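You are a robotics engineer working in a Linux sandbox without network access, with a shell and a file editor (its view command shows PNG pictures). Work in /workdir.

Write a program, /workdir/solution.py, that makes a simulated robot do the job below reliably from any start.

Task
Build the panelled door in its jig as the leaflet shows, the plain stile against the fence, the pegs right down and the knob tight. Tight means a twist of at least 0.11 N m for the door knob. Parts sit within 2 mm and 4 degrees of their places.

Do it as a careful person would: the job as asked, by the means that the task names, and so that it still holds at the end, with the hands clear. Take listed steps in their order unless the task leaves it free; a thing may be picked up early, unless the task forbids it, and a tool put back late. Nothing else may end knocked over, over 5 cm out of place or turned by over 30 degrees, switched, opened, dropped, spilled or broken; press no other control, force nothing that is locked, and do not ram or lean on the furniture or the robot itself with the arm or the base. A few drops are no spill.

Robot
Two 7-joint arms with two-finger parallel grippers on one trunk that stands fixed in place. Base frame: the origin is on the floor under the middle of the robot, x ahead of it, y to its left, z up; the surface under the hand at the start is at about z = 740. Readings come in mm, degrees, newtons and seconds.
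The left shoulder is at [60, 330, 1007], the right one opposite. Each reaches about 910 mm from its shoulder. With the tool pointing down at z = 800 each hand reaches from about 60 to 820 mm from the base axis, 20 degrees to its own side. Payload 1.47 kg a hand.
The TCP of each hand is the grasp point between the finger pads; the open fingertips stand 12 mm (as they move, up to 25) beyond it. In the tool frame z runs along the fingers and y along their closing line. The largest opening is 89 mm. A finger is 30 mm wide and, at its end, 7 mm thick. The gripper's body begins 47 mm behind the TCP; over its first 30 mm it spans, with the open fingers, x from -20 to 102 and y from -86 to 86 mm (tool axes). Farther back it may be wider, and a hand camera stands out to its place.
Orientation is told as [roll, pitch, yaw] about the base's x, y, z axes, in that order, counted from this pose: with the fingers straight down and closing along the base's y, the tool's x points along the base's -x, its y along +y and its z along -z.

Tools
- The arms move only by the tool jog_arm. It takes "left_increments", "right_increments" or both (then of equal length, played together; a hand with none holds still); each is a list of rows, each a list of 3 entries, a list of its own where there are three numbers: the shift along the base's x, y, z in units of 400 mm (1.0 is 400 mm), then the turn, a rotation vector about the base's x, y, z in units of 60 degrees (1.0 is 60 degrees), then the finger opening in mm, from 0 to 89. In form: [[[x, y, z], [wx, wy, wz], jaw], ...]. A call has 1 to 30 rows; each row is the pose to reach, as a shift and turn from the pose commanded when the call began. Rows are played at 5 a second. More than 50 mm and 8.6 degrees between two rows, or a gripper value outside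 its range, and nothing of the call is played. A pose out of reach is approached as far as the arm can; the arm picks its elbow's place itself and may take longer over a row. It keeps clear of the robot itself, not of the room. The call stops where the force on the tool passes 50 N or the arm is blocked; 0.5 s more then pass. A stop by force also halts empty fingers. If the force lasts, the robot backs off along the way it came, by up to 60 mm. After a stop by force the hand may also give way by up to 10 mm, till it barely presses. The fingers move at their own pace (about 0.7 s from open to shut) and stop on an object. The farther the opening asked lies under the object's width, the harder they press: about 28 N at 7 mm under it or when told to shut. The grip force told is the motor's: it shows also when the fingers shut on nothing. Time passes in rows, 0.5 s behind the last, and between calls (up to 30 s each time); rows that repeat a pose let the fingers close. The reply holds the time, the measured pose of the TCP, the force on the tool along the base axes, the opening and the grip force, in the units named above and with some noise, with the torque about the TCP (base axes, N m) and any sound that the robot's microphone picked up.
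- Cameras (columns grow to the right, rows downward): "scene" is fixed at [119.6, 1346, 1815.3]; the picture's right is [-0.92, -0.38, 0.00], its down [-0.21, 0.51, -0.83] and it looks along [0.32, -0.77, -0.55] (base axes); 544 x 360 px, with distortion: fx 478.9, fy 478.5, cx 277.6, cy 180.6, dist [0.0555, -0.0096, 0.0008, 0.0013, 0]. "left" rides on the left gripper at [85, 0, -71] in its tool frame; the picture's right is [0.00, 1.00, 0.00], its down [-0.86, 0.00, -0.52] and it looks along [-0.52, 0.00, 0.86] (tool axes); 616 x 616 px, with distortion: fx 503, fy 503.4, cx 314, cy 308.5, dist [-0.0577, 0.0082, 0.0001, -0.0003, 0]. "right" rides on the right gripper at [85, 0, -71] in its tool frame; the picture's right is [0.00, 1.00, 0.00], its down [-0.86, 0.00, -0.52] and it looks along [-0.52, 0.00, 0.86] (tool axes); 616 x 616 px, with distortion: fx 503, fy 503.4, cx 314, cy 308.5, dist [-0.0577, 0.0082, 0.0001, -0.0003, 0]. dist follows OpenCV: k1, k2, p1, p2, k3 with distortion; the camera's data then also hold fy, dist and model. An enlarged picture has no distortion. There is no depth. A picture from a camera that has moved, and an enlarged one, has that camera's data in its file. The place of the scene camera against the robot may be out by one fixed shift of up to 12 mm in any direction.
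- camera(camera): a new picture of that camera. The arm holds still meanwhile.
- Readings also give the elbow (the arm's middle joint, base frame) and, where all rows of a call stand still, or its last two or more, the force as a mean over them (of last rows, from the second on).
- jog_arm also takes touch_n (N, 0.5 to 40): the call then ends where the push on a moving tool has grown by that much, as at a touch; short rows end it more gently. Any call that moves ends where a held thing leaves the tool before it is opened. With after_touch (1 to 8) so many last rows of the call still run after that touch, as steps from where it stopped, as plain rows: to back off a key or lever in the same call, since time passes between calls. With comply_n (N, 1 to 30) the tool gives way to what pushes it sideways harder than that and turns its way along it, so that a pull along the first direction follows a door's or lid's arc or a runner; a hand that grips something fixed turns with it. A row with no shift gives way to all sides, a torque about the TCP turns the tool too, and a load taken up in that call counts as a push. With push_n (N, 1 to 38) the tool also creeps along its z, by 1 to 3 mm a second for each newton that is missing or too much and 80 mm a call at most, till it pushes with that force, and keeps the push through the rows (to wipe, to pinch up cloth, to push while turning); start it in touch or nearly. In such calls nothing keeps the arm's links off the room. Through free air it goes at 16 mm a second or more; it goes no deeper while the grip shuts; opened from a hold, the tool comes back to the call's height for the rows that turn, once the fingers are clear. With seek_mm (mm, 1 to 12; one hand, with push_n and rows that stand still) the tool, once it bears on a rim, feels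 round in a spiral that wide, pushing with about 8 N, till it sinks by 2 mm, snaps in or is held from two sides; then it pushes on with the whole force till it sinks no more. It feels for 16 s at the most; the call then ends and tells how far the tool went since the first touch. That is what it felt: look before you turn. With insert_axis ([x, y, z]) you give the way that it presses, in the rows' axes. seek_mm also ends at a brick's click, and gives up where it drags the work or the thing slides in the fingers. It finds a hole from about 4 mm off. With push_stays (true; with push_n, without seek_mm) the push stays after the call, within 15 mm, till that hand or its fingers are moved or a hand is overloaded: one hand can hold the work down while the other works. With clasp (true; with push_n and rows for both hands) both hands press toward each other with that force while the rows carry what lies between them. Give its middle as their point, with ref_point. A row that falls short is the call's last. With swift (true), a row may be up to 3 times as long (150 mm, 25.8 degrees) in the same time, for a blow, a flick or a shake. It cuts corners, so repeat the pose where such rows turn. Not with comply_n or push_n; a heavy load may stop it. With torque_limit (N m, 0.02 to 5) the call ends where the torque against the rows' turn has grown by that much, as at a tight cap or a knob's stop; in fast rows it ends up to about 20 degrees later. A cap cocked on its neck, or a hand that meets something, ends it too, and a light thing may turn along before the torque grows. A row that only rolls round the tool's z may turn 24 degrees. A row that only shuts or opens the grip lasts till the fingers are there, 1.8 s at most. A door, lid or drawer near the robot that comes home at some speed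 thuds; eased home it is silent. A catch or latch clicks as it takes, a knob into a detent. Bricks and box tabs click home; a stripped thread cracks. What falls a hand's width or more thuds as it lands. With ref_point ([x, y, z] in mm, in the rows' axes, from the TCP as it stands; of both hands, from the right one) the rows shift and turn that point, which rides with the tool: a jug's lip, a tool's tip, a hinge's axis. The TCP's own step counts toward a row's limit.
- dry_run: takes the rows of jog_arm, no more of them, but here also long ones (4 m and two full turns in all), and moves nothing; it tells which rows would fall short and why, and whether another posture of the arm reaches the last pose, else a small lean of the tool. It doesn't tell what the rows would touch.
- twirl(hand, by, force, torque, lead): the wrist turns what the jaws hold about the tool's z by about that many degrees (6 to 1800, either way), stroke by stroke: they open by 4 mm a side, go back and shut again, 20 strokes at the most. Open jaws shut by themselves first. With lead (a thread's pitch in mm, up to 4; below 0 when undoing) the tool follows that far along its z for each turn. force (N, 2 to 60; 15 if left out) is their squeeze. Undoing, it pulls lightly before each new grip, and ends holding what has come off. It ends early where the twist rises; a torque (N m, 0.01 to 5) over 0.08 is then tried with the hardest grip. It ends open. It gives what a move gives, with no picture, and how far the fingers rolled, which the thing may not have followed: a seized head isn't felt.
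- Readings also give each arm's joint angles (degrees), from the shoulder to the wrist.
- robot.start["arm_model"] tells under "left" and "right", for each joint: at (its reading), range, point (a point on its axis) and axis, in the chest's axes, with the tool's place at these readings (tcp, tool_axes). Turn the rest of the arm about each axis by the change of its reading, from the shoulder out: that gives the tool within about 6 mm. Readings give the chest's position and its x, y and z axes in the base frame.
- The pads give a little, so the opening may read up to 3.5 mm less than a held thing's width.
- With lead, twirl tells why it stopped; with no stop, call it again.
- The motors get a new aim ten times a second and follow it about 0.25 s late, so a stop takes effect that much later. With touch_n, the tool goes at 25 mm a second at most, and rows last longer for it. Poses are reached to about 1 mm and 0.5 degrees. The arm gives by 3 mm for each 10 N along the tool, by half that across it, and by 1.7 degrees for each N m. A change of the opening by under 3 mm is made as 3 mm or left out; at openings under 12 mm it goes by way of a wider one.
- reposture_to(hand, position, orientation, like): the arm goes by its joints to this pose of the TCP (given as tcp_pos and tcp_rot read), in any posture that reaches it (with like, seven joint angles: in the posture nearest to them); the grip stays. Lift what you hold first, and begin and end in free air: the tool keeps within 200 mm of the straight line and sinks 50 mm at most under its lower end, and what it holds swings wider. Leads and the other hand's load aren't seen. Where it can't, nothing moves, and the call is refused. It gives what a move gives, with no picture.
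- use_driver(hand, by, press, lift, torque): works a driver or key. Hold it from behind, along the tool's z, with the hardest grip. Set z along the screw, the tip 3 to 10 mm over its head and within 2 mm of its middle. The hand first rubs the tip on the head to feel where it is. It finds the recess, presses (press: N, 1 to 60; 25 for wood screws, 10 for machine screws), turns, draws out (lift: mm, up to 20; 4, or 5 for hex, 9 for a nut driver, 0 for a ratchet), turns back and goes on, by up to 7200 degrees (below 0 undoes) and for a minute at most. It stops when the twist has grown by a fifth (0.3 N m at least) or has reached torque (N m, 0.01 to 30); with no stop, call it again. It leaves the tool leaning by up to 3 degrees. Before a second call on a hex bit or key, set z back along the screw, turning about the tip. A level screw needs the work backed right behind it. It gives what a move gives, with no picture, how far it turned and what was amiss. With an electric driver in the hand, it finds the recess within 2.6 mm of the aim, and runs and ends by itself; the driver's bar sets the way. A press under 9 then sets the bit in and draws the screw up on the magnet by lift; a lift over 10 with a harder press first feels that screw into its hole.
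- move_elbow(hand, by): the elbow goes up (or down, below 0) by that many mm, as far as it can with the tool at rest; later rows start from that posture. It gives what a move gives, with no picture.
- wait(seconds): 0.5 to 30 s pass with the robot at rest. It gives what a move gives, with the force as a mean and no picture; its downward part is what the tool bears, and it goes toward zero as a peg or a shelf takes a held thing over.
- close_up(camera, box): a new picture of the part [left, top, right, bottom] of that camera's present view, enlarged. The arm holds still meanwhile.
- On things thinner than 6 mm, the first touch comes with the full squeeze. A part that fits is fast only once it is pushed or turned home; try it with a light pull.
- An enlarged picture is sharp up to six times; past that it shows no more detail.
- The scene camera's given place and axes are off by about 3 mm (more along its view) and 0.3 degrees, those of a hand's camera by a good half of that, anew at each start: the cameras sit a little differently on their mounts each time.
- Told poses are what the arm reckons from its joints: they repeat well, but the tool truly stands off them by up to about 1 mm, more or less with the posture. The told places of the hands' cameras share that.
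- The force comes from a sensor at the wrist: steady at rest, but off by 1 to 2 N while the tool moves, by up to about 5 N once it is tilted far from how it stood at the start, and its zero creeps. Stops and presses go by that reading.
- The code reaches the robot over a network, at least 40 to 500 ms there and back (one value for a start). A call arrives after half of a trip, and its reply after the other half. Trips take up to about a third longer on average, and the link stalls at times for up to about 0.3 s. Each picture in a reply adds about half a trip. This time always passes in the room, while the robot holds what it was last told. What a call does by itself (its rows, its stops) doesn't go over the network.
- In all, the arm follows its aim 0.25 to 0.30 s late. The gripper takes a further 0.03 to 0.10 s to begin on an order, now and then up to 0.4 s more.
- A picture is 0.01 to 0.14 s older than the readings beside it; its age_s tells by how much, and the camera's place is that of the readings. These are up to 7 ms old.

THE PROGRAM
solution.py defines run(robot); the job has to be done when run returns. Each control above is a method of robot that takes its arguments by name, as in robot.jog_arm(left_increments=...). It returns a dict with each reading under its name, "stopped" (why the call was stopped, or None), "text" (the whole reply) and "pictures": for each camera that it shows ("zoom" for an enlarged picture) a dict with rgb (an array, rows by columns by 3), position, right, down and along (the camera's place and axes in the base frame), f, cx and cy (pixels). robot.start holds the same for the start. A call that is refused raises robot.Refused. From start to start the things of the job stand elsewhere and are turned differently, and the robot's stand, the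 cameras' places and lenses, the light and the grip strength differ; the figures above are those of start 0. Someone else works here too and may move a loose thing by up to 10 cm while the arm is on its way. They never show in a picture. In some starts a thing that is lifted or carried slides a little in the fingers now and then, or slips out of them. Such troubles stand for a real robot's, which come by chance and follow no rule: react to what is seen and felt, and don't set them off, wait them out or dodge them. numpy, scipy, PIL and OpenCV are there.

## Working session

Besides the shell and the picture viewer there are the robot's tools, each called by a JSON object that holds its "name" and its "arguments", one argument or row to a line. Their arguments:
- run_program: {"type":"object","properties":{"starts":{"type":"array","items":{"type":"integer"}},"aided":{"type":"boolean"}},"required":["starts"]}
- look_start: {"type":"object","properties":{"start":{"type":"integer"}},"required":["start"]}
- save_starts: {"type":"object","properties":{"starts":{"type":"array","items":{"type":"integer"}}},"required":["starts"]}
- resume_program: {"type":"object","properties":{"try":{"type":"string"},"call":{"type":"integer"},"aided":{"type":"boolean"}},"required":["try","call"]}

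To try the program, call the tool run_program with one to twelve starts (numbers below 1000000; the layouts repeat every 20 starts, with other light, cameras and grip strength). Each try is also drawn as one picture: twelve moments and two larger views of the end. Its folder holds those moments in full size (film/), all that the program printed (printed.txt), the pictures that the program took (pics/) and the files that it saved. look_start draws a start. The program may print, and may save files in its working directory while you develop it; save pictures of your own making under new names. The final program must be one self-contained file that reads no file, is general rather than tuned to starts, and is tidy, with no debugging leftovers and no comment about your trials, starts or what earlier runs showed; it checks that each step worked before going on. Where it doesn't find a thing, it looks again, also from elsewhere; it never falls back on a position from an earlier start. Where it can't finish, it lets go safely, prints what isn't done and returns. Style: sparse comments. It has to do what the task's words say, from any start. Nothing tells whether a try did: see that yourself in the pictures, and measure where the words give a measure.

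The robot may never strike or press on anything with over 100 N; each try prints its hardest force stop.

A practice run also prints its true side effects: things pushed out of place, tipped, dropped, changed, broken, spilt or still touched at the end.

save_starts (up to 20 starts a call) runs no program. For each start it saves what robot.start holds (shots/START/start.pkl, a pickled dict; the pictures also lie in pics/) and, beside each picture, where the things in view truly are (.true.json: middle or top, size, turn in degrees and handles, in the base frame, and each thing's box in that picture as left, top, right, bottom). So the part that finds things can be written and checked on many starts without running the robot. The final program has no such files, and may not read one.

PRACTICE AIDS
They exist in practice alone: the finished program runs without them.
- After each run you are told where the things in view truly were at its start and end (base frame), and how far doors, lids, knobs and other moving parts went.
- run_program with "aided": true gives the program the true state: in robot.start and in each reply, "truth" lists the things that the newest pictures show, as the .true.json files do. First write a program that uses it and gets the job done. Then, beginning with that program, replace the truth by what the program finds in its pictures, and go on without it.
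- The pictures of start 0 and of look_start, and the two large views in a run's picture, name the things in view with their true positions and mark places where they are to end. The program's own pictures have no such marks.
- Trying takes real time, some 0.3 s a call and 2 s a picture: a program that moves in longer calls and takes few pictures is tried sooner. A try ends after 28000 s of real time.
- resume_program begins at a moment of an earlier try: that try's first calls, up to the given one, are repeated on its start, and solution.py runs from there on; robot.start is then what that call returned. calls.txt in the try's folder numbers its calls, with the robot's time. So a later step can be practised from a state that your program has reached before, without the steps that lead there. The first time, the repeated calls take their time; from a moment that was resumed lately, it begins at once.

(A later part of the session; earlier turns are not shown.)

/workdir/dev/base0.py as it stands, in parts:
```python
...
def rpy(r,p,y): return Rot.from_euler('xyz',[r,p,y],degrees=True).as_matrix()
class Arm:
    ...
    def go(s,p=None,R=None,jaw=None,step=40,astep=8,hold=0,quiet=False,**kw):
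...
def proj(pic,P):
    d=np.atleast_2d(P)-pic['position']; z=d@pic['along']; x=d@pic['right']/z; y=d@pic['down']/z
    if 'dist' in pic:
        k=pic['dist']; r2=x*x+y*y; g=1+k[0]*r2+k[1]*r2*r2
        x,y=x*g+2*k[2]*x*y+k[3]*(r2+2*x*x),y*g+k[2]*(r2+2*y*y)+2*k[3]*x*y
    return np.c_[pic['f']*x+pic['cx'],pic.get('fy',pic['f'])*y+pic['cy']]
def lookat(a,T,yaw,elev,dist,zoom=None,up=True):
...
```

{"name": "run_program", "arguments": {
  "starts": [8],
  "aided": true
}}

```text
start 8: the program ran to its end; ended at 70 s after 54 calls; force stops 0; side effects: none; picture: runs/004_start8/film.png
truly, at the start (base frame, mm): plain stile middle [528.0, 200.0, 749.0], turned 172.0 degrees; knob stile middle [393.0, -207.0, 755.0], turned 178.0 degrees; muntin middle [368.0, -501.0, 749.0], turned 156.0 degrees; door rail middle [501.0, 278.0, 749.0], turned 88.0 degrees; door panel middle [474.0, 414.0, 748.0], turned -36.0 degrees; door rail middle [503.0, -280.0, 749.0], turned -94.0 degrees; door panel middle [499.0, -355.0, 748.0], turned 0.0 degrees; walnut peg middle [313.0, 454.0, 760.0], turned 109.0 degrees; walnut peg middle [330.0, 370.0, 764.0], turned -90.0 degrees; walnut peg middle [330.0, 330.0, 764.0], turned -90.0 degrees; walnut peg middle [330.0, 290.0, 764.0], turned -90.0 degrees; door knob middle [365.0, -365.0, 754.0], turned 123.0 degrees; leaflet middle [775.0, 47.0, 873.0], turned -90.0 degrees
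truly, at the end (base frame, mm): plain stile middle [528.0, 200.0, 749.0], turned 172.0 degrees; knob stile middle [393.0, -207.0, 755.0], turned 178.0 degrees; muntin middle [368.0, -501.0, 749.0], turned 156.0 degrees; door rail middle [501.0, 278.0, 749.0], turned 88.0 degrees; door panel middle [474.0, 414.0, 748.0], turned -36.0 degrees; door rail middle [503.0, -280.0, 749.0], turned -94.0 degrees; door panel middle [499.0, -355.0, 748.0], turned 0.0 degrees; walnut peg middle [330.0, 330.0, 764.0], turned -90.0 degrees; walnut peg middle [330.0, 290.0, 764.0], turned -90.0 degrees; door knob middle [365.0, -365.0, 754.0], turned 123.0 degrees
left -> [ 400.  500. 1030.] at [ 399.9  500.3 1030.4] [-0.3, 0.2, 60.2] F [ 0.5  0.1 -0.1] M [-0.01  0.06  0.  ] gap 88.7 0.1 stop None t 2.4
right -> [ 393.  -113.3  839.5] at [ 392.8 -113.3  839.2] [0.0, -31.0, -90.0] F [ 1.3 -0.3  0.2] M [ 0.07  0.16 -0.08] gap 88.7 0.0 stop None t 8.5
right -> [ 356.3 -280.   839.5] at [ 356.1 -280.1  839.7] [0.2, -30.9, 0.0] F [-0.6  0.3  0.2] M [-0.06 -0.13 -0.02] gap 88.7 0.1 stop None t 17.5
right -> [ 368.  -407.3  839.5] at [ 367.9 -406.7  839.8] [0.1, -30.8, -90.1] F [ 1.3 -0.2  0.4] M [ 0.08  0.15 -0.06] gap 88.7 0.0 stop None t 25.9
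right -> [ 274.3 -501.   839.5] at [ 279.3 -497.1  921.2] [0.3, -30.3, -2.6] F [-0.6  0.2  0.1] M [-0.05 -0.13  0.  ] gap 88.7 0.1 stop None t 33.9
right -> [ 430.  -333.7  839.5] at [ 331.8 -439.1 1009.3] [0.2, -30.1, 26.7] F [-0.9  0.1 -0.1] M [-0.05 -0.17 -0.05] gap 88.7 0.0 stop None t 40.5
right -> [ 400. -400. 1030.] at [ 332.1 -439.  1010.4] [0.2, -30.0, 26.7] F [-1.   0.3 -0.1] M [-0.07 -0.19 -0.06] gap 88.7 0.1 stop None t 44.2
left -> [528.  106.3 839.5] at [528.2 106.3 840.1] [-0.1, -30.7, 90.0] F [ 0.3 -0.8 -0.1] M [0.11 0.01 0.01] gap 88.7 0.0 stop None t 50.0
left -> [313.  386.8 836.4] at [312.6 387.3 836.2] [0.1, -30.9, 90.1] F [-0.1 -0.5 -0.3] M [ 0.09 -0.01 -0.01] gap 88.7 0.1 stop None t 58.6
left -> [345.1 278.  834.8] at [344.8 278.1 835.2] [0.2, -30.8, 0.1] F [-0.4  0.2 -0.4] M [-0.02 -0.1  -0.02] gap 88.7 0.1 stop None t 67.6
```

```bash
cd /workdir; cat > dev/mont.py <<'E'
import sys,cv2,numpy as np,glob,os
# mont.py cols size files...
cols=int(sys.argv[1]); sz=int(sys.argv[2]); fs=sys.argv[3:]
I=[]
for f in fs:
    im=cv2.imread(f); h,w=im.shape[:2]; k=sz/max(h,w)
    im=cv2.resize(im,(int(w*k),int(h*k)),interpolation=cv2.INTER_AREA if k<1 else cv2.INTER_CUBIC)
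    if os.environ.get('FLIP'): im=im[::-1,::-1].copy()
    im=np.pad(im,((0,sz-im.shape[0]),(0,sz-im.shape[1]),(0,0)))
    cv2.putText(im,os.path.basename(f)[:-4],(3,14),0,0.45,(0,255,255),1); I.append(im)
while len(I)%cols: I.append(np.zeros_like(I[0]))
cv2.imwrite('/workdir/tmp/a.png',np.vstack([np.hstack(I[i:i+cols]) for i in range(0,len(I),cols)]))
E
ls runs/004_start8/pics/*.png | xargs -n1 basename | tr '\n' ' '; cd runs/004_start8/pics; FLIP=1 python3 /workdir/dev/mont.py 3 480 $(ls *zoom.png | head -9)
```

```text
000_left.png 000_right.png 000_scene.png 006_right.png 007_zoom.png 008_zoom.png 009_zoom.png 014_right.png 016_zoom.png 017_zoom.png 022_right.png 023_zoom.png 024_zoom.png 029_right.png 030_zoom.png 032_zoom.png 037_right.png 038_zoom.png 039_zoom.png 040_zoom.png 046_left.png 047_zoom.png 048_zoom.png 049_zoom.png 054_left.png 055_zoom.png 057_zoom.png 058_zoom.png 063_left.png 064_zoom.png 065_zoom.png 
```

View /workdir/tmp/a.png

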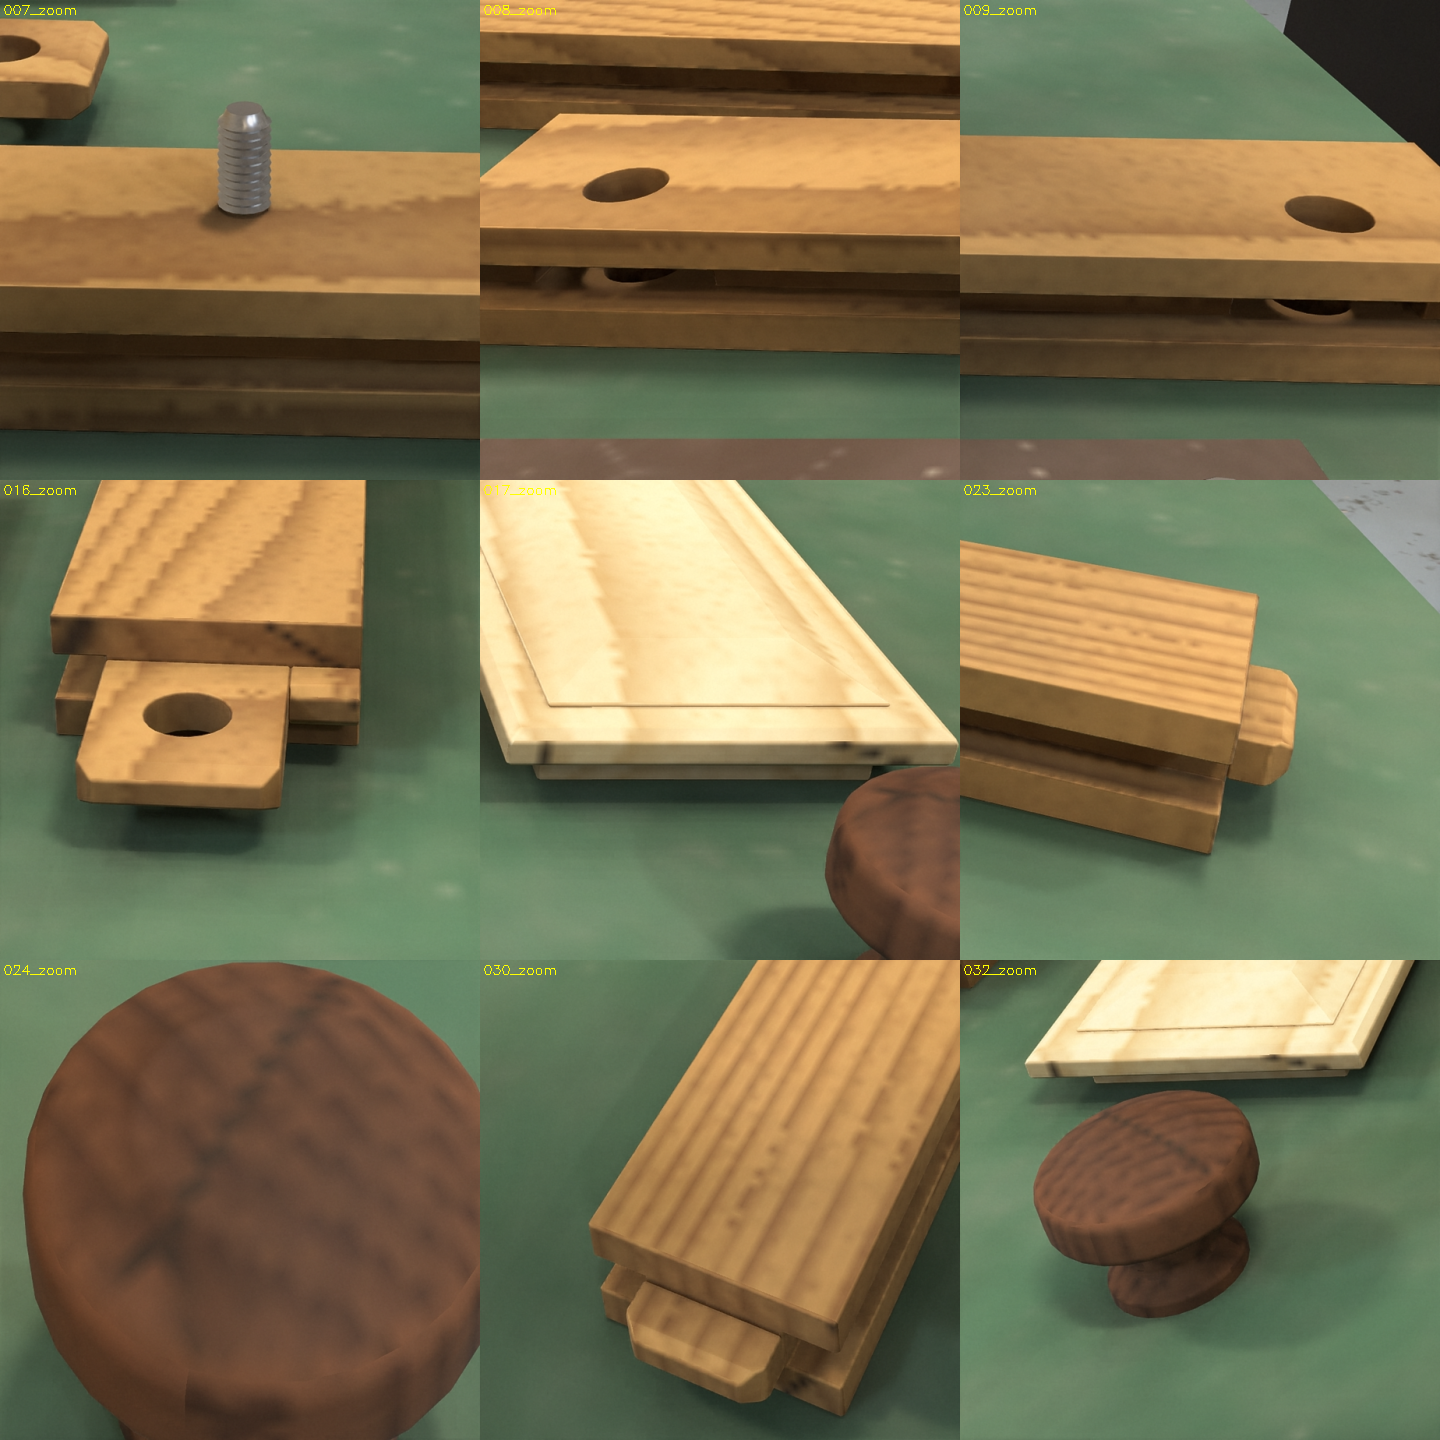

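```bash
cd /workdir/runs/004_start8/pics; FLIP=1 python3 /workdir/dev/mont.py 3 440 047_zoom.png 049_zoom.png 055_zoom.png 057_zoom.png 058_zoom.png 064_zoom.png 065_zoom.png 046_left.png 006_right.png
```

```text
(no output)
```

View /workdir/tmp/a.png

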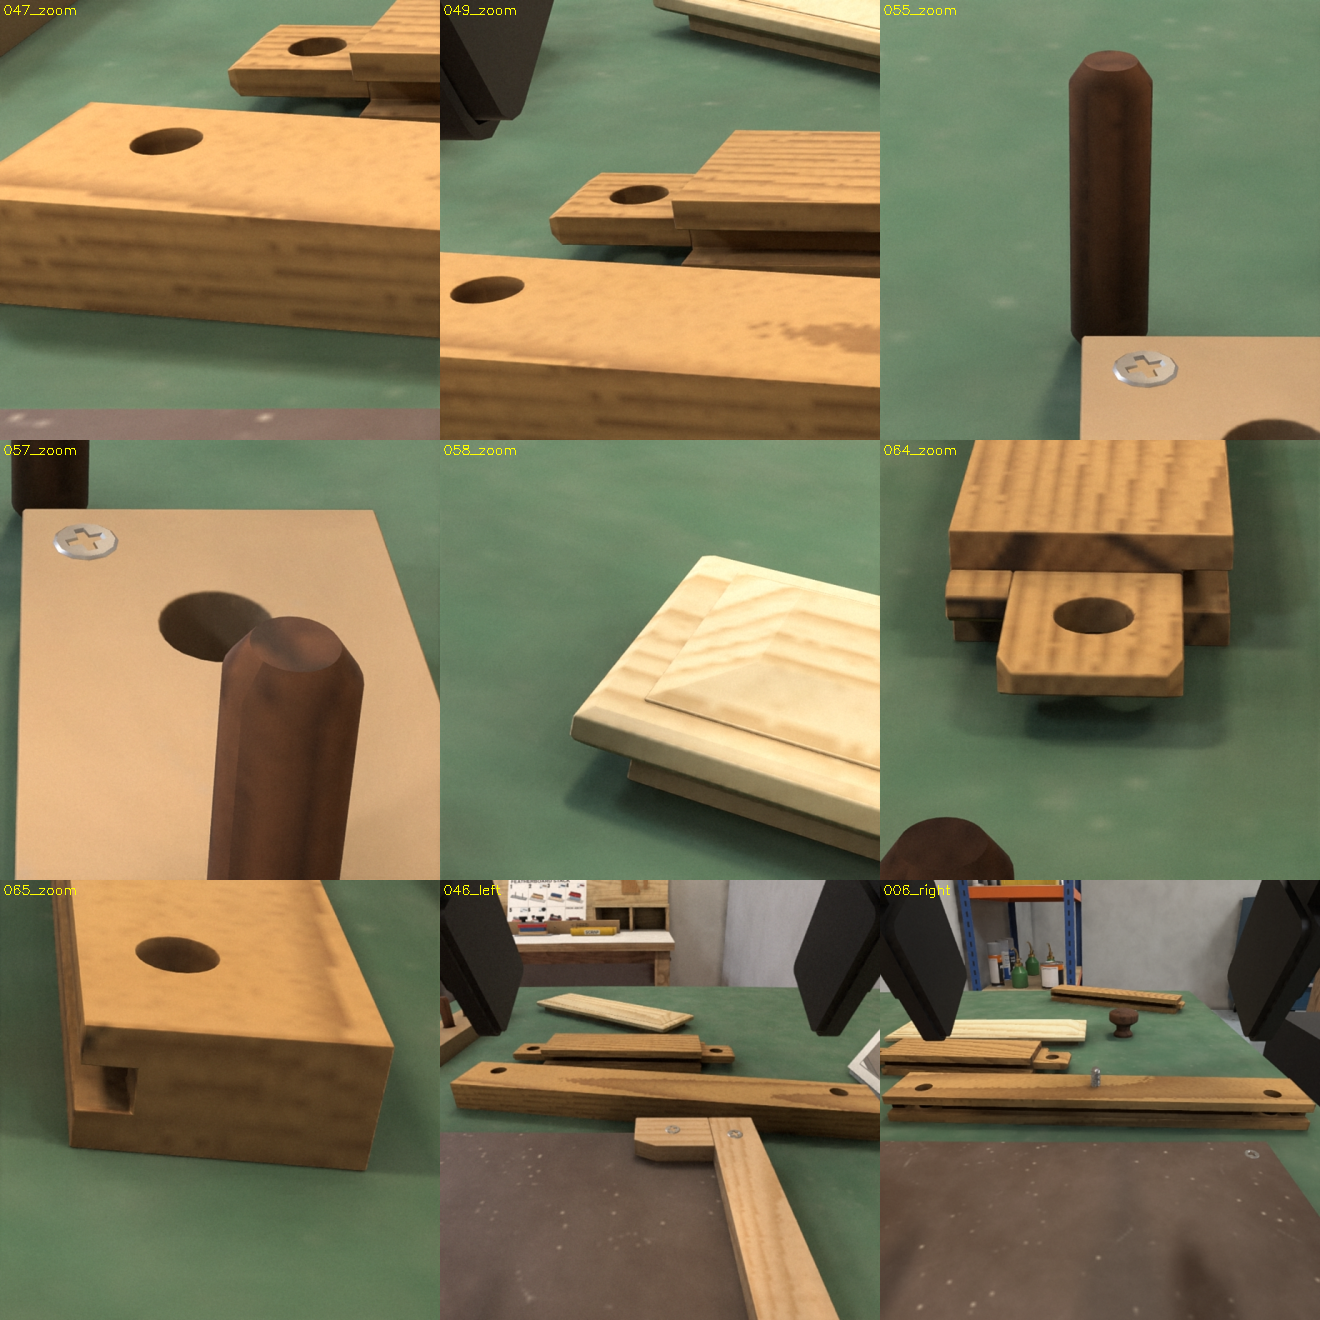

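```bash
cd /workdir; cat dev/base0.py - > solution.py <<'E'
def run(robot):
    R=Arm(robot,'right'); L=Arm(robot,'left')
    L.go([400,500,1030],rpy(0,0,60))
    def top(a,T,yaw,d=260,h=90):
        lookat(a,T,yaw,90,d,[(T,h)],up=False)
    R.go([450,-200,950],rpy(0,20,-20))
    top(R,[393,-207,758],0,330,215)
    top(R,[495,-210,758],0,230,75)
    top(R,[430,-280,758],0,230,75)
    top(R,[503,-280,758],0,260,200)
    top(R,[499,-355,752],0,260,200)
    top(R,[420,-355,752],0,230,100)
    top(R,[368,-501,758],-20,260,200)
    top(R,[450,-537,758],-20,230,75)
    top(R,[500,0,752],0,400,300)
    top(R,[600,-135,752],0,230,90)
    R.go([450,-400,1000],rpy(0,0,-20))
    L.go([450,300,950],rpy(0,20,20))
    top(L,[600,135,752],0,230,90)
    top(L,[330,350,760],20,260,200)
    top(L,[528,200,758],0,330,215)
E
```

```text
(no output)
```

{"name": "run_program", "arguments": {
  "starts": [8],
  "aided": true
}}

```text
start 8: the program ran to its end; ended at 57 s after 43 calls; force stops 0; side effects: none; picture: runs/005_start8/film.png
truly, at the start (base frame, mm): plain stile middle [528.0, 200.0, 749.0], turned 172.0 degrees; knob stile middle [393.0, -207.0, 755.0], turned 178.0 degrees; muntin middle [368.0, -501.0, 749.0], turned 156.0 degrees; door rail middle [501.0, 278.0, 749.0], turned 88.0 degrees; door panel middle [474.0, 414.0, 748.0], turned -36.0 degrees; door rail middle [503.0, -280.0, 749.0], turned -94.0 degrees; door panel middle [499.0, -355.0, 748.0], turned 0.0 degrees; walnut peg middle [313.0, 454.0, 760.0], turned 109.0 degrees; walnut peg middle [330.0, 370.0, 764.0], turned -90.0 degrees; walnut peg middle [330.0, 330.0, 764.0], turned -90.0 degrees; walnut peg middle [330.0, 290.0, 764.0], turned -90.0 degrees; door knob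 middle [365.0, -365.0, 754.0], turned 123.0 degrees; leaflet middle [775.0, 47.0, 873.0], turned -90.0 degrees
truly, at the end (base frame, mm): plain stile middle [528.0, 200.0, 749.0], turned 172.0 degrees; knob stile middle [393.0, -207.0, 755.0], turned 178.0 degrees; muntin middle [368.0, -501.0, 749.0], turned 156.0 degrees; door rail middle [501.0, 278.0, 749.0], turned 88.0 degrees; door panel middle [474.0, 414.0, 748.0], turned -36.0 degrees; door rail middle [503.0, -280.0, 749.0], turned -94.0 degrees; door panel middle [499.0, -355.0, 748.0], turned 0.0 degrees; walnut peg middle [313.0, 454.0, 760.0], turned 109.0 degrees; walnut peg middle [330.0, 370.0, 764.0], turned -90.0 degrees; walnut peg middle [330.0, 330.0, 764.0], turned -90.0 degrees; walnut peg middle [330.0, 290.0, 764.0], turned -90.0 degrees; door knob middle [365.0, -365.0, 754.0], turned 123.0 degrees; leaflet middle [775.0, 47.0, 873.0], turned -90.0 degrees
left -> [ 400.  500. 1030.] at [ 399.9  500.3 1030.4] [-0.3, 0.2, 60.2] F [ 0.5  0.1 -0.1] M [-0.01  0.06  0.  ] gap 88.7 0.1 stop None t 2.4
right -> [ 450. -200.  950.] at [ 450.  -199.9  950.5] [-0.1, 19.9, -20.3] F [ 0.1  0.1 -0.1] M [-0.02  0.07  0.01] gap 88.7 0.0 stop None t 4.2
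right -> [ 428.9 -207.   983.2] at [ 428.5 -207.3  983.2] [0.2, 31.2, 0.0] F [ 0.4 -0.8  0.3] M [ 0.1   0.12 -0.06] gap 88.7 0.1 stop None t 5.7
right -> [ 530.9 -210.   883.2] at [ 530.8 -209.9  884.6] [0.1, 31.3, 0.0] F [ 0.7 -0.3  0. ] M [ 0.05  0.16 -0.02] gap 88.7 0.0 stop None t 9.5
right -> [ 465.9 -280.   883.2] at [ 466.3 -279.8  883. ] [0.1, 31.4, 0.0] F [ 0.6 -0.6  0. ] M [ 0.08  0.16 -0.05] gap 88.7 0.0 stop None t 13.0
right -> [ 538.9 -280.   913.2] at [ 539.9 -279.1  913.2] [0.1, 31.3, 0.0] F [ 0.5 -0.3  0.2] M [ 0.04  0.1  -0.02] gap 88.7 0.1 stop None t 15.6
right -> [ 534.9 -355.   907.2] at [ 535.2 -354.9  907.7] [0.1, 31.3, 0.0] F [ 0.7 -1.1  0.1] M [ 0.12  0.15 -0.06] gap 88.7 0.0 stop None t 18.3
right -> [ 455.9 -355.   877.2] at [ 456.1 -354.   877.2] [0.1, 31.3, 0.0] F [ 0.9 -0.5  0.1] M [ 0.07  0.18 -0.03] gap 88.7 0.1 stop None t 21.3
right -> [ 401.8 -513.3  913.2] at [ 401.7 -513.   913.1] [-0.1, 31.1, -20.0] F [ 0.3 -0.5 -0.1] M [ 0.06  0.1  -0.03] gap 88.7 0.1 stop None t 24.6
right -> [ 483.8 -549.3  883.2] at [ 483.6 -549.2  883.9] [0.1, 31.2, -20.0] F [ 0.3 -0.5 -0.1] M [ 0.06  0.1  -0.04] gap 88.7 0.1 stop None t 28.2
right -> [ 535.9    0.  1047.2] at [ 530.   -52.1 1031.6] [-0.1, 31.2, -2.1] F [ 0.6 -0.4  0.3] M [ 0.05  0.13 -0.03] gap 88.7 0.0 stop None t 33.4
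right -> [ 635.9 -135.   877.2] at [ 620.4 -176.1  876. ] [0.0, 31.0, -2.0] F [ 0.7  0.2 -0.1] M [-0.01  0.16  0.01] gap 88.7 0.0 stop None t 37.1
right -> [ 450. -400. 1000.] at [ 434.8 -440.8  998.7] [1.1, -0.1, -21.6] F [0.1 0.1 0.1] M [-0.02  0.01 -0.01] gap 88.7 0.0 stop None t 42.3
left -> [450. 300. 950.] at [449.7 300.4 950.4] [0.3, 19.8, 20.1] F [0.6 0.5 0.9] M [-0.04  0.05  0.03] gap 88.7 0.1 stop None t 44.4
left -> [635.9 135.  877.2] at [612.6 155.9 885.6] [0.1, 29.7, 2.6] F [0.2 0.1 0.5] M [-0.01  0.01  0.  ] gap 88.7 0.0 stop None t 47.0
left -> [363.8 362.3 915.2] at [340.2 382.7 924.2] [0.0, 29.8, 22.6] F [0.5 0.2 0.8] M [0.   0.03 0.01] gap 88.7 0.0 stop None t 51.1
left -> [563.9 200.  983.2] at [541.  221.9 992.6] [0.4, 29.7, 2.9] F [0.4 0.1 0.5] M [-0.01  0.03  0.01] gap 88.7 0.1 stop None t 55.4
```

```bash
cd /workdir; cat > dev/vt.py <<'E'
import numpy as np, cv2, json, glob, os
def load(f):
    f=f.replace('.png','').replace('.json','')
    p=json.load(open(f+'.json')); p={k:(np.array(v,float) if isinstance(v,list) else v) for k,v in p.items()}
    p['rgb']=cv2.imread(f+'.png')[:,:,::-1].copy(); return p
def proj(pic,P):
    d=P-pic['position']; z=d@pic['along']; x=d@pic['right']/z; y=d@pic['down']/z
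    if 'dist' in pic:
        k=pic['dist']; r2=x*x+y*y; g=1+k[0]*r2+k[1]*r2*r2
        x,y=x*g+2*k[2]*x*y+k[3]*(r2+2*x*x),y*g+k[2]*(r2+2*y*y)+2*k[3]*x*y
    return np.stack([pic['f']*x+pic['cx'],pic.get('fy',pic['f'])*y+pic['cy']],-1)
def rect(pic,c,yaw,z,ur,vr,s,grid=10):
    u=np.arange(ur[0],ur[1],1/s); v=np.arange(vr[1],vr[0],-1/s); U,V=np.meshgrid(u,v); a=np.radians(yaw)
    P=np.stack([c[0]+U*np.cos(a)-V*np.sin(a),c[1]+U*np.sin(a)+V*np.cos(a),np.full_like(U,z)],-1)
    q=proj(pic,P).astype(np.float32); im=cv2.remap(pic['rgb'],q[...,0],q[...,1],cv2.INTER_CUBIC)[:,:,::-1].copy()
    if grid:
        for g in range(int(np.ceil(ur[0]/grid))*grid,int(ur[1]),grid):
            x=int(round((g-ur[0])*s)); im[::4,x]=(255,255,0); cv2.putText(im,str(g),(x+2,10),0,0.35,(255,255,255),1)
        for g in range(int(np.ceil(vr[0]/grid))*grid,int(vr[1]),grid):
            y=int(round((vr[1]-g)*s))
            if y<len(im): im[y,::4]=(255,255,0); cv2.putText(im,str(g),(0,y-2),0,0.35,(255,255,255),1)
    return im
def stack(I,f='/workdir/tmp/a.png'):
    w=max(i.shape[1] for i in I); cv2.imwrite(f,np.vstack([np.pad(i,((0,4),(0,w-i.shape[1]),(0,0))) for i in I]))
E
ls runs/005_start8/pics/*.png | xargs -n1 basename | tr '\n' ' '; cat > tmp/t.py <<'E'
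import sys; sys.path.insert(0,'dev')
from vt import *
Z=sorted(glob.glob('runs/005_start8/pics/*zoom.png')); P=[load(z) for z in Z]
stack([rect(P[0],[393,-207],178,758,(-140,140),(-25,25),5),rect(P[3],[503,-280],-4,758,(-100,100),(-25,25),7),rect(P[4],[499,-355],0,751.5,(-100,100),(-35,35),7),rect(P[6],[368,-501],156,758,(-100,100),(-22,22),7)])
E
python3 tmp/t.py
```

```text
000_left.png 000_right.png 000_scene.png 005_right.png 006_zoom.png 008_right.png 009_zoom.png 012_right.png 013_zoom.png 015_right.png 016_zoom.png 019_right.png 020_zoom.png 022_right.png 023_zoom.png 026_right.png 027_zoom.png 029_right.png 030_zoom.png 033_right.png 034_zoom.png 036_right.png 037_zoom.png 042_left.png 044_zoom.png 046_left.png 047_zoom.png 050_left.png 051_zoom.png 
```

View /workdir/tmp/a.png

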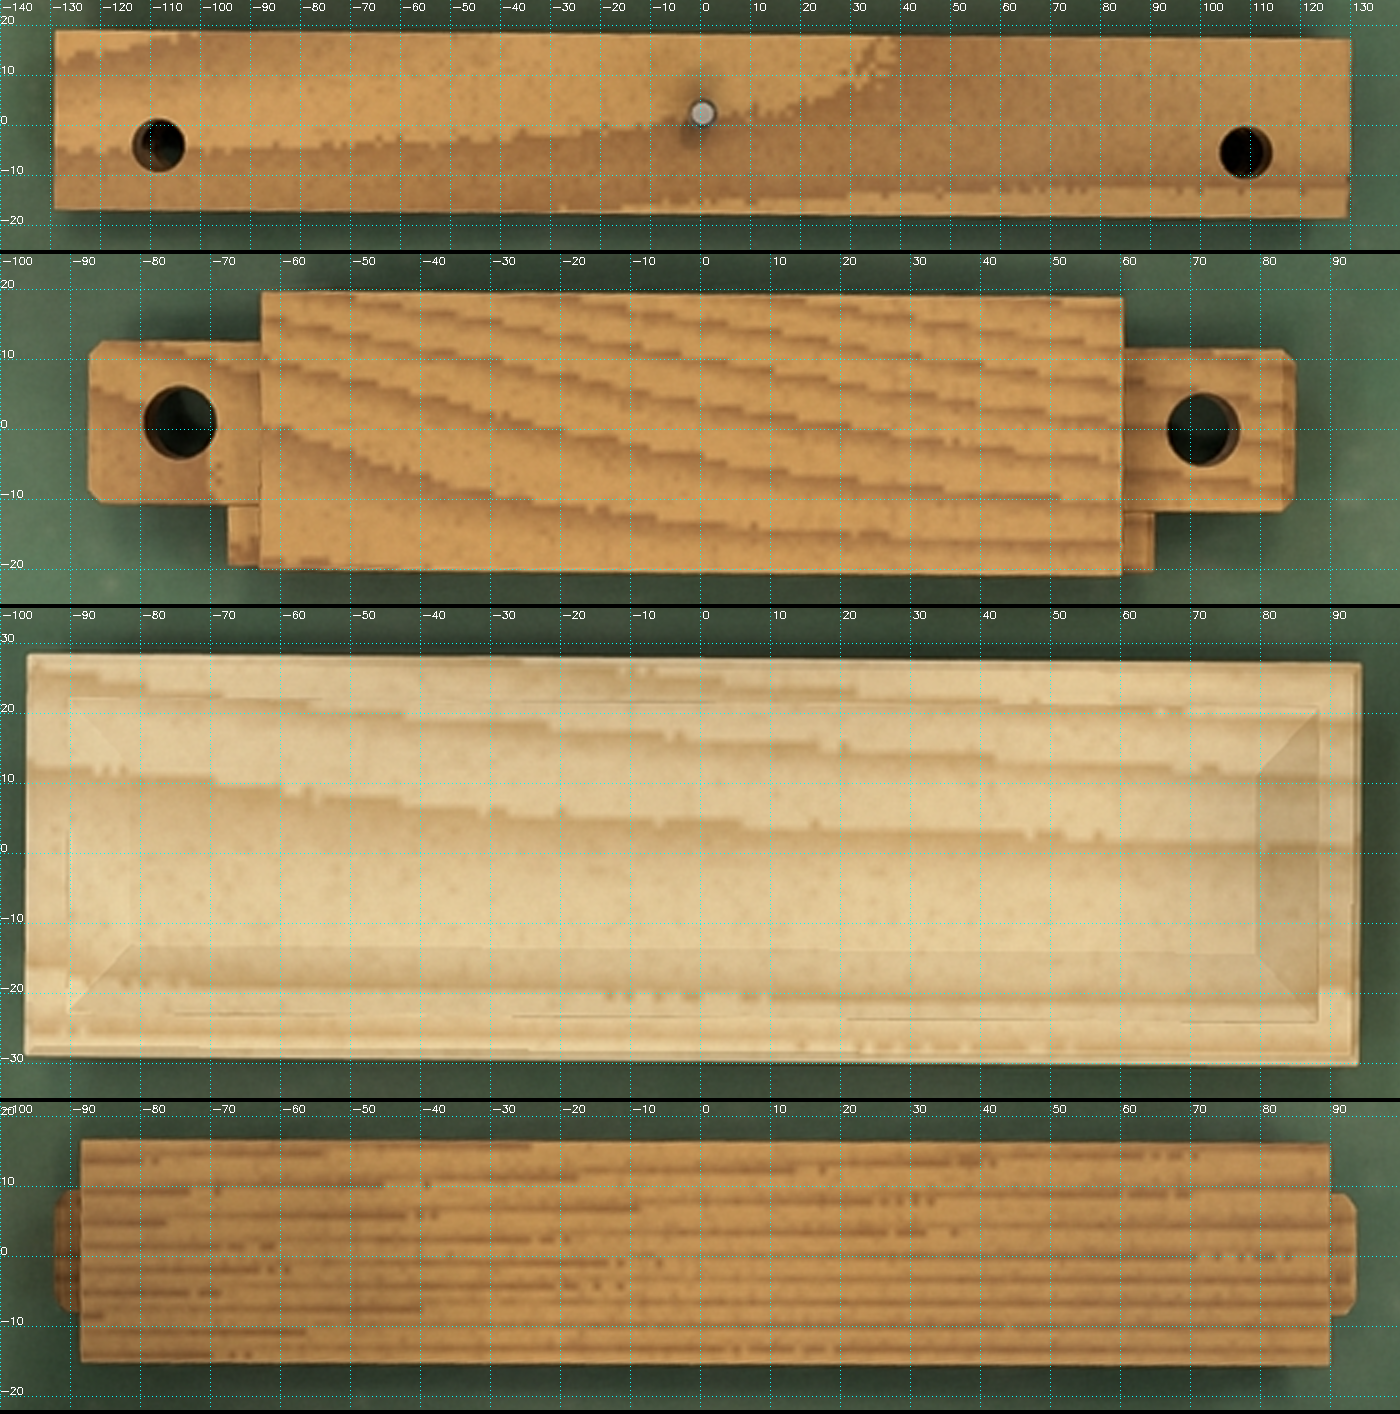

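```bash
cd /workdir; cat > tmp/t.py <<'E'
import sys; sys.path.insert(0,'dev')
from vt import *
Z=sorted(glob.glob('runs/005_start8/pics/*zoom.png')); P=[load(z) for z in Z]
a=rect(P[9],[600,-135],0,764,(-40,40),(-35,35),8,10); b=rect(P[10],[600,135],0,764,(-40,40),(-35,35),8,10)
stack([rect(P[8],[500,0],90,764,(-170,170),(-150,150),2.6,20),np.hstack([a,b]),rect(P[11],[330,350],90,758,(-100,100),(-30,30),5)])
E
python3 tmp/t.py
```

```text
(no output)
```

View /workdir/tmp/a.png

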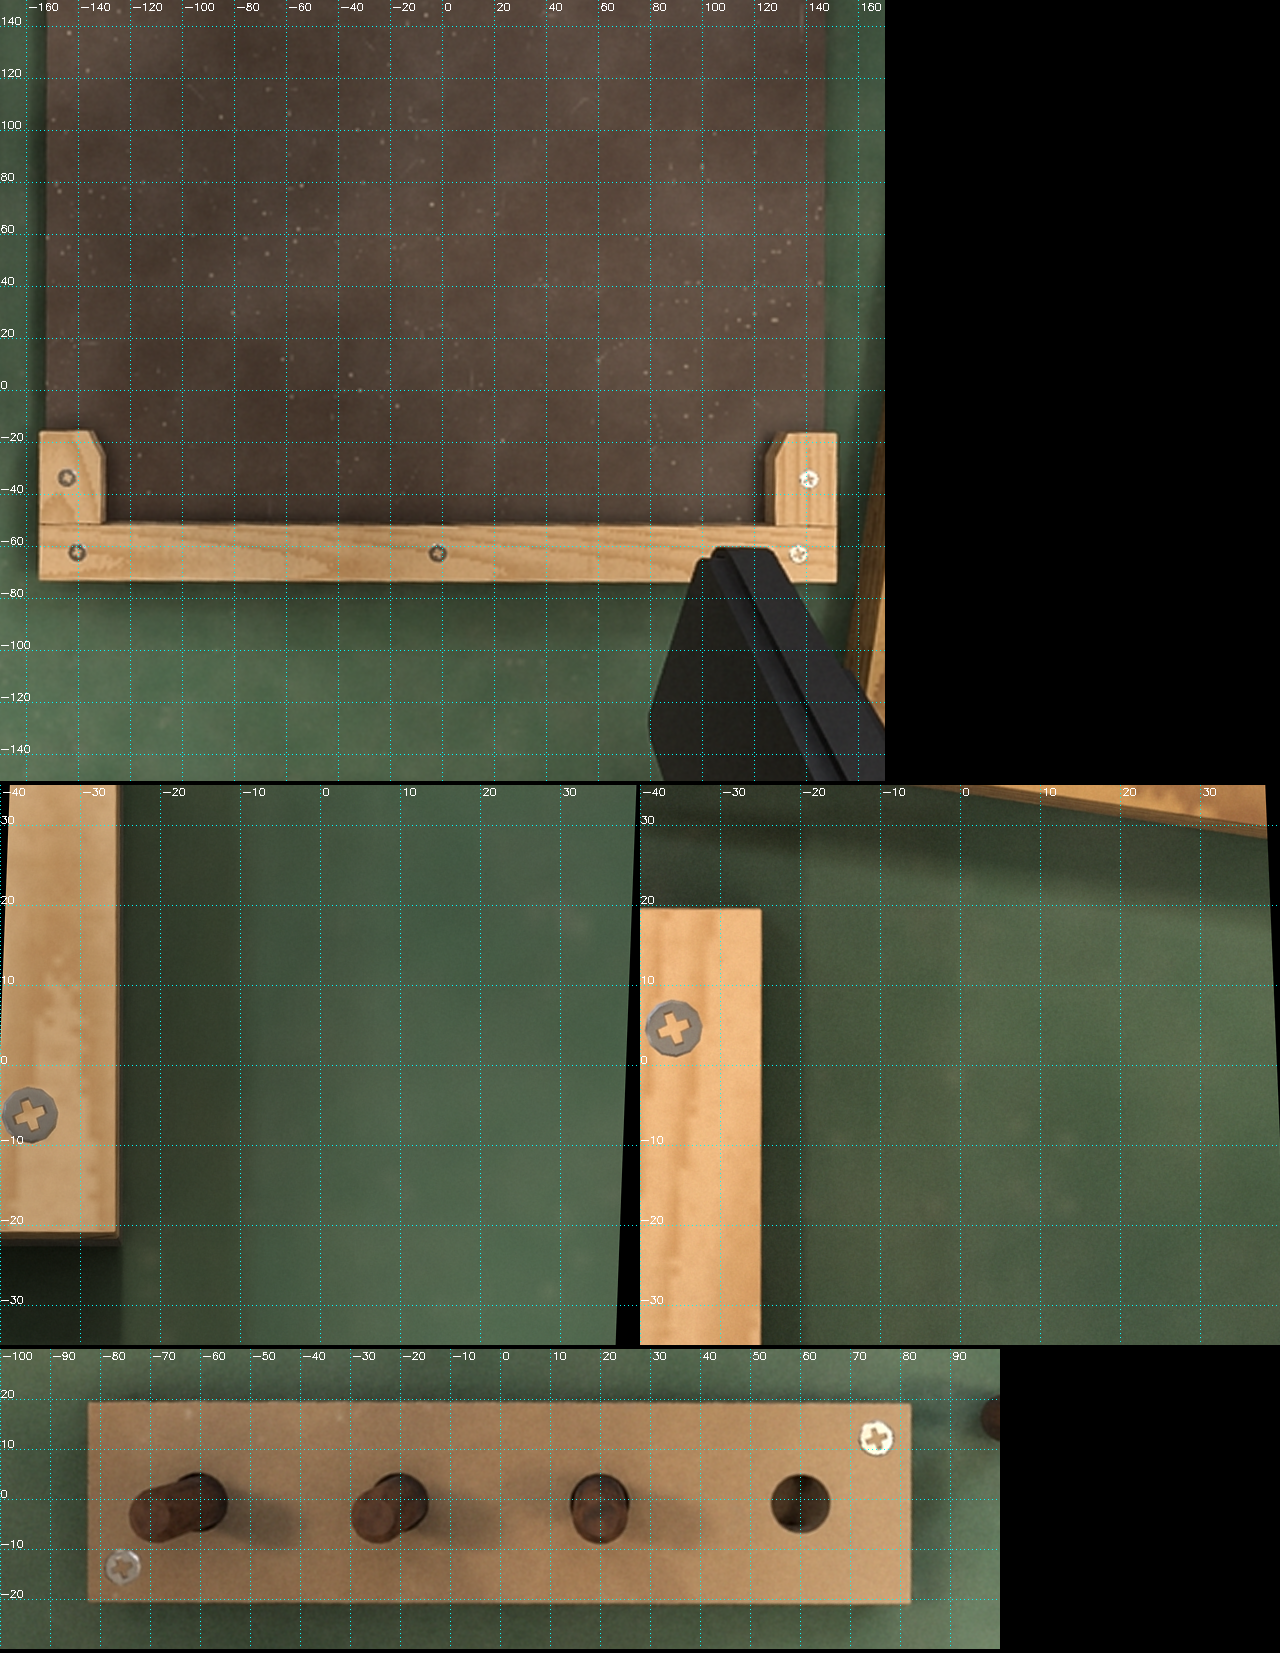

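```bash
cd /workdir; cat > tmp/t.py <<'E'
import sys; sys.path.insert(0,'dev')
from vt import *
import pickle
from scipy.spatial.transform import Rotation as Rot
R0=np.diag([-1.,1,-1]); I=[]
for s in range(12):
    st=pickle.load(open(f'shots/{s}/start.pkl','rb'))
    for h in ('left','right'):
        p=st['pictures'][h]; R=Rot.from_euler('xyz',st[h+'_tcp_rot'],degrees=True).as_matrix()@R0
        if s<8: print(s,h,(R.T@(p['position']-st[h+'_tcp_pos'])).round(1),(R.T@p['along']).round(4),(R.T@p['right']).round(4),p['f'],p['fy'],p['cx'],p['cy'],p['dist'][:2])
        if s in (1,4,5,7,9,10) and h=='right':
            im=p['rgb'][370:450,50:130]; im=(255*(im/255.)**0.6).astype(np.uint8); a=cv2.resize(im,None,fx=2.5,fy=2.5,interpolation=cv2.INTER_CUBIC)
            im=p['rgb'][370:450,500:580]; im=(255*(im/255.)**0.6).astype(np.uint8); b=cv2.resize(im,None,fx=2.5,fy=2.5,interpolation=cv2.INTER_CUBIC)
            I.append(np.vstack([a,b])[:,:,::-1])
p=load('runs/003_start1/pics/008_right'); im=(255*(p['rgb'][340:]/255.)**0.5).astype(np.uint8)[:,:,::-1]
stack([np.hstack(I),cv2.resize(im,None,fx=2,fy=2,interpolation=cv2.INTER_CUBIC)])
E
python3 tmp/t.py
```

```text
0 left [ 85.    0.5 -70.5] [-5.184e-01 -5.000e-04  8.552e-01] [-1.9e-03  1.0e+00 -5.0e-04] 503.0 503.4 314.0 308.5 [-0.0577  0.0082]
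0 right [ 85.2   0.4 -70.7] [-5.180e-01 -1.000e-04  8.554e-01] [-0.002  1.    -0.001] 503.0 503.4 314.0 308.5 [-0.0577  0.0082]
1 left [ 84.6  -0.6 -70.6] [-0.5172 -0.0012  0.8558] [0.     1.     0.0013] 503.0 503.4 314.0 308.5 [-0.0577  0.0082]
1 right [ 84.8   0.  -70.8] [-0.5163 -0.0011  0.8564] [0.001  1.     0.0018] 503.0 503.4 314.0 308.5 [-0.0577  0.0082]
2 left [ 85.5  -0.1 -70.3] [-0.518   0.0009  0.8554] [-6.0e-04  1.0e+00 -1.3e-03] 503.0 503.4 314.0 308.5 [-0.0577  0.0082]
2 right [ 85.4  -0.5 -70.9] [-0.5172  0.0018  0.8559] [ 6.0e-04  1.0e+00 -1.8e-03] 503.0 503.4 314.0 308.5 [-0.0577  0.0082]
3 left [ 85.1   0.7 -70.6] [-0.5176 -0.0012  0.8556] [-9.e-04  1.e+00  9.e-04] 503.0 503.4 314.0 308.5 [-0.0577  0.0082]
3 right [ 85.5   0.6 -70.6] [-0.5161 -0.0017  0.8566] [-1.9e-03  1.0e+00  8.0e-04] 503.0 503.4 314.0 308.5 [-0.0577  0.0082]
4 left [ 85.2   0.6 -70.2] [-0.5183 -0.0009  0.8552] [-1.3e-03  1.0e+00  2.0e-04] 503.0 503.4 314.0 308.5 [-0.0577  0.0082]
4 right [ 85.5   0.3 -70.6] [-5.181e-01 -6.000e-04  8.553e-01] [-8.e-04  1.e+00  3.e-04] 503.0 503.4 314.0 308.5 [-0.0577  0.0082]
5 left [ 84.5  -0.  -70.6] [-5.179e-01  5.000e-04  8.554e-01] [1.e-03 1.e+00 1.e-04] 503.0 503.4 314.0 308.5 [-0.0577  0.0082]
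5 right [ 84.7   0.2 -70.7] [-5.163e-01 -2.000e-04  8.563e-01] [-1.e-04  1.e+00  1.e-04] 503.0 503.4 314.0 308.5 [-0.0577  0.0082]
6 left [ 85.7  -0.4 -70.7] [-0.5185 -0.0028  0.8551] [-0.0012  1.      0.0026] 503.0 503.4 314.0 308.5 [-0.0577  0.0082]
6 right [ 85.1  -0.1 -70.6] [-0.5181 -0.0026  0.8554] [-9.0e-04  1.0e+00  2.5e-03] 503.0 503.4 314.0 308.5 [-0.0577  0.0082]
7 left [ 84.7   0.6 -70.5] [-0.5178 -0.0013  0.8556] [-1.0e-04  1.0e+00  1.5e-03] 503.0 503.4 314.0 308.5 [-0.0577  0.0082]
7 right [ 85.6   0.3 -70.7] [-5.166e-01 -2.000e-04  8.563e-01] [4.e-04 1.e+00 5.e-04] 503.0 503.4 314.0 308.5 [-0.0577  0.0082]
```

View /workdir/tmp/a.png

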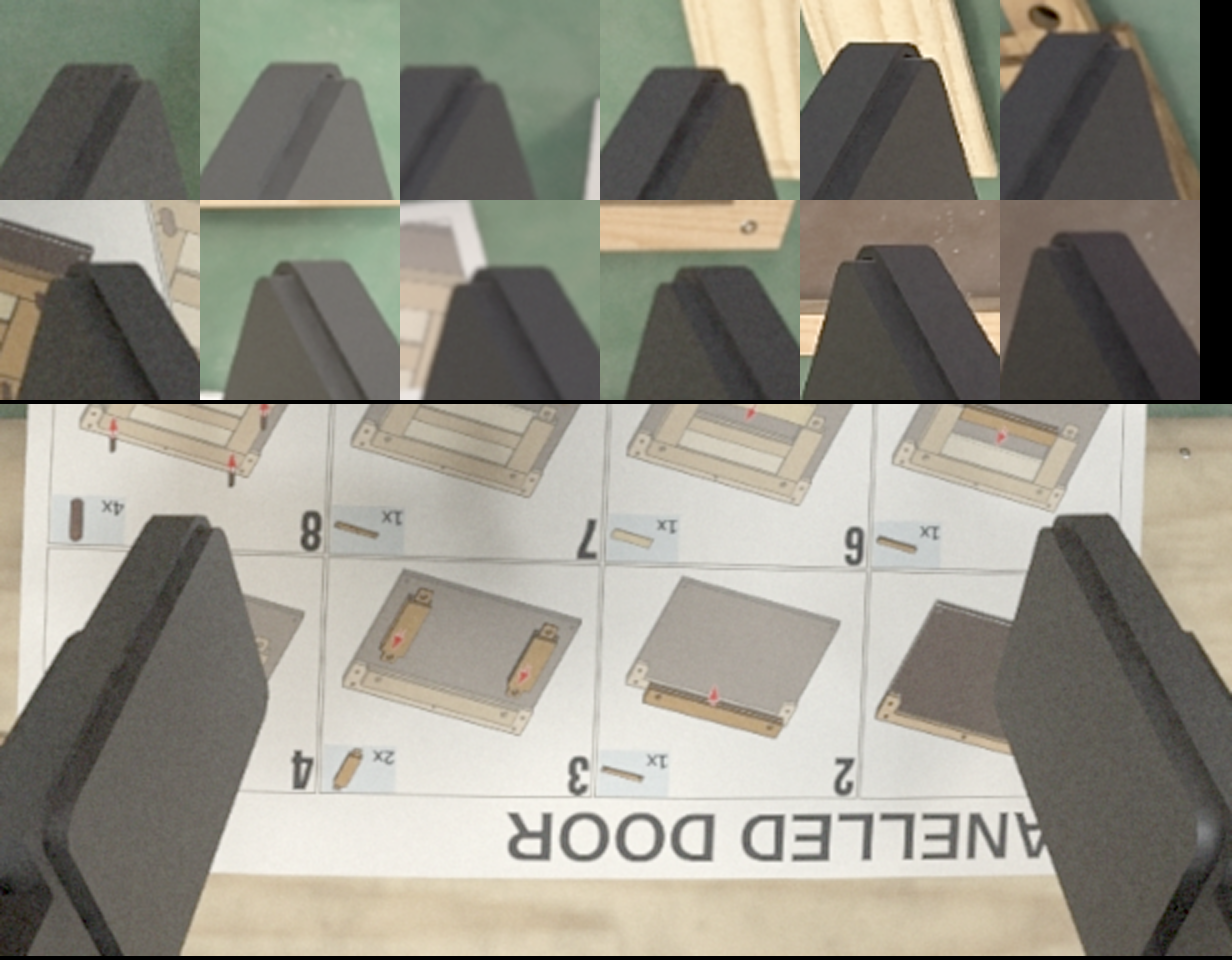

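```bash
cd /workdir; cat > tmp/t.py <<'E'
import sys; sys.path.insert(0,'dev')
from vt import *
def vrect(pic,o,e,ur,zr,s,grid=5,gam=0.7):
    u=np.arange(ur[0],ur[1],1/s); v=np.arange(zr[1],zr[0],-1/s); U,V=np.meshgrid(u,v)
    P=np.stack([o[0]+U*e[0],o[1]+U*e[1],V],-1)
    q=proj(pic,P).astype(np.float32); im=cv2.remap(pic['rgb'],q[...,0],q[...,1],cv2.INTER_CUBIC)[:,:,::-1].copy()
    im=(255*(im/255.)**gam).astype(np.uint8)
    for g in range(int(np.ceil(ur[0]/grid))*grid,int(ur[1]),grid):
        x=int(round((g-ur[0])*s)); im[::4,x]=(255,255,0); cv2.putText(im,str(g),(x+2,10),0,0.35,(0,0,255),1)
    for g in range(int(np.ceil(zr[0]/grid))*grid,int(zr[1]),grid):
        y=int(round((zr[1]-g)*s))
        if y<len(im): im[y,::4]=(255,255,0); cv2.putText(im,str(g),(0,y-2),0,0.35,(0,0,255),1)
    return im
d='runs/004_start8/pics/'
I=[vrect(load(d+'017_zoom'),[403,-355],[0,1],(-35,35),(735,757),10),vrect(load(d+'017_zoom'),[409.5,-355],[0,1],(-35,35),(735,757),10)]
a=np.hstack(I)
b=np.hstack([vrect(load(d+'022_right'),[365,-365],[1,0],(-20,20),(735,775),8),vrect(load(d+'006_right'),[365,-365],[1,0],(-20,20),(735,775),8),vrect(load(d+'007_zoom'),[393,-209],[1,0],(-20,20),(735,775),8),vrect(load(d+'055_zoom'),[313,454],[1,0],(-20,20),(745,785),8)])
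c=np.hstack([vrect(load(d+'065_zoom'),[399.3,218.1],[0.139,0.99],(-25,25),(736,762),10),vrect(load(d+'064_zoom'),[439,280],[0.035,0.999],(-25,25),(736,762),10)])
stack([a,b,c,vrect(load(d+'046_left'),[540,131],[1,0],(-60,50),(740,772),8)])
E
python3 tmp/t.py
```

```text
(no output)
```

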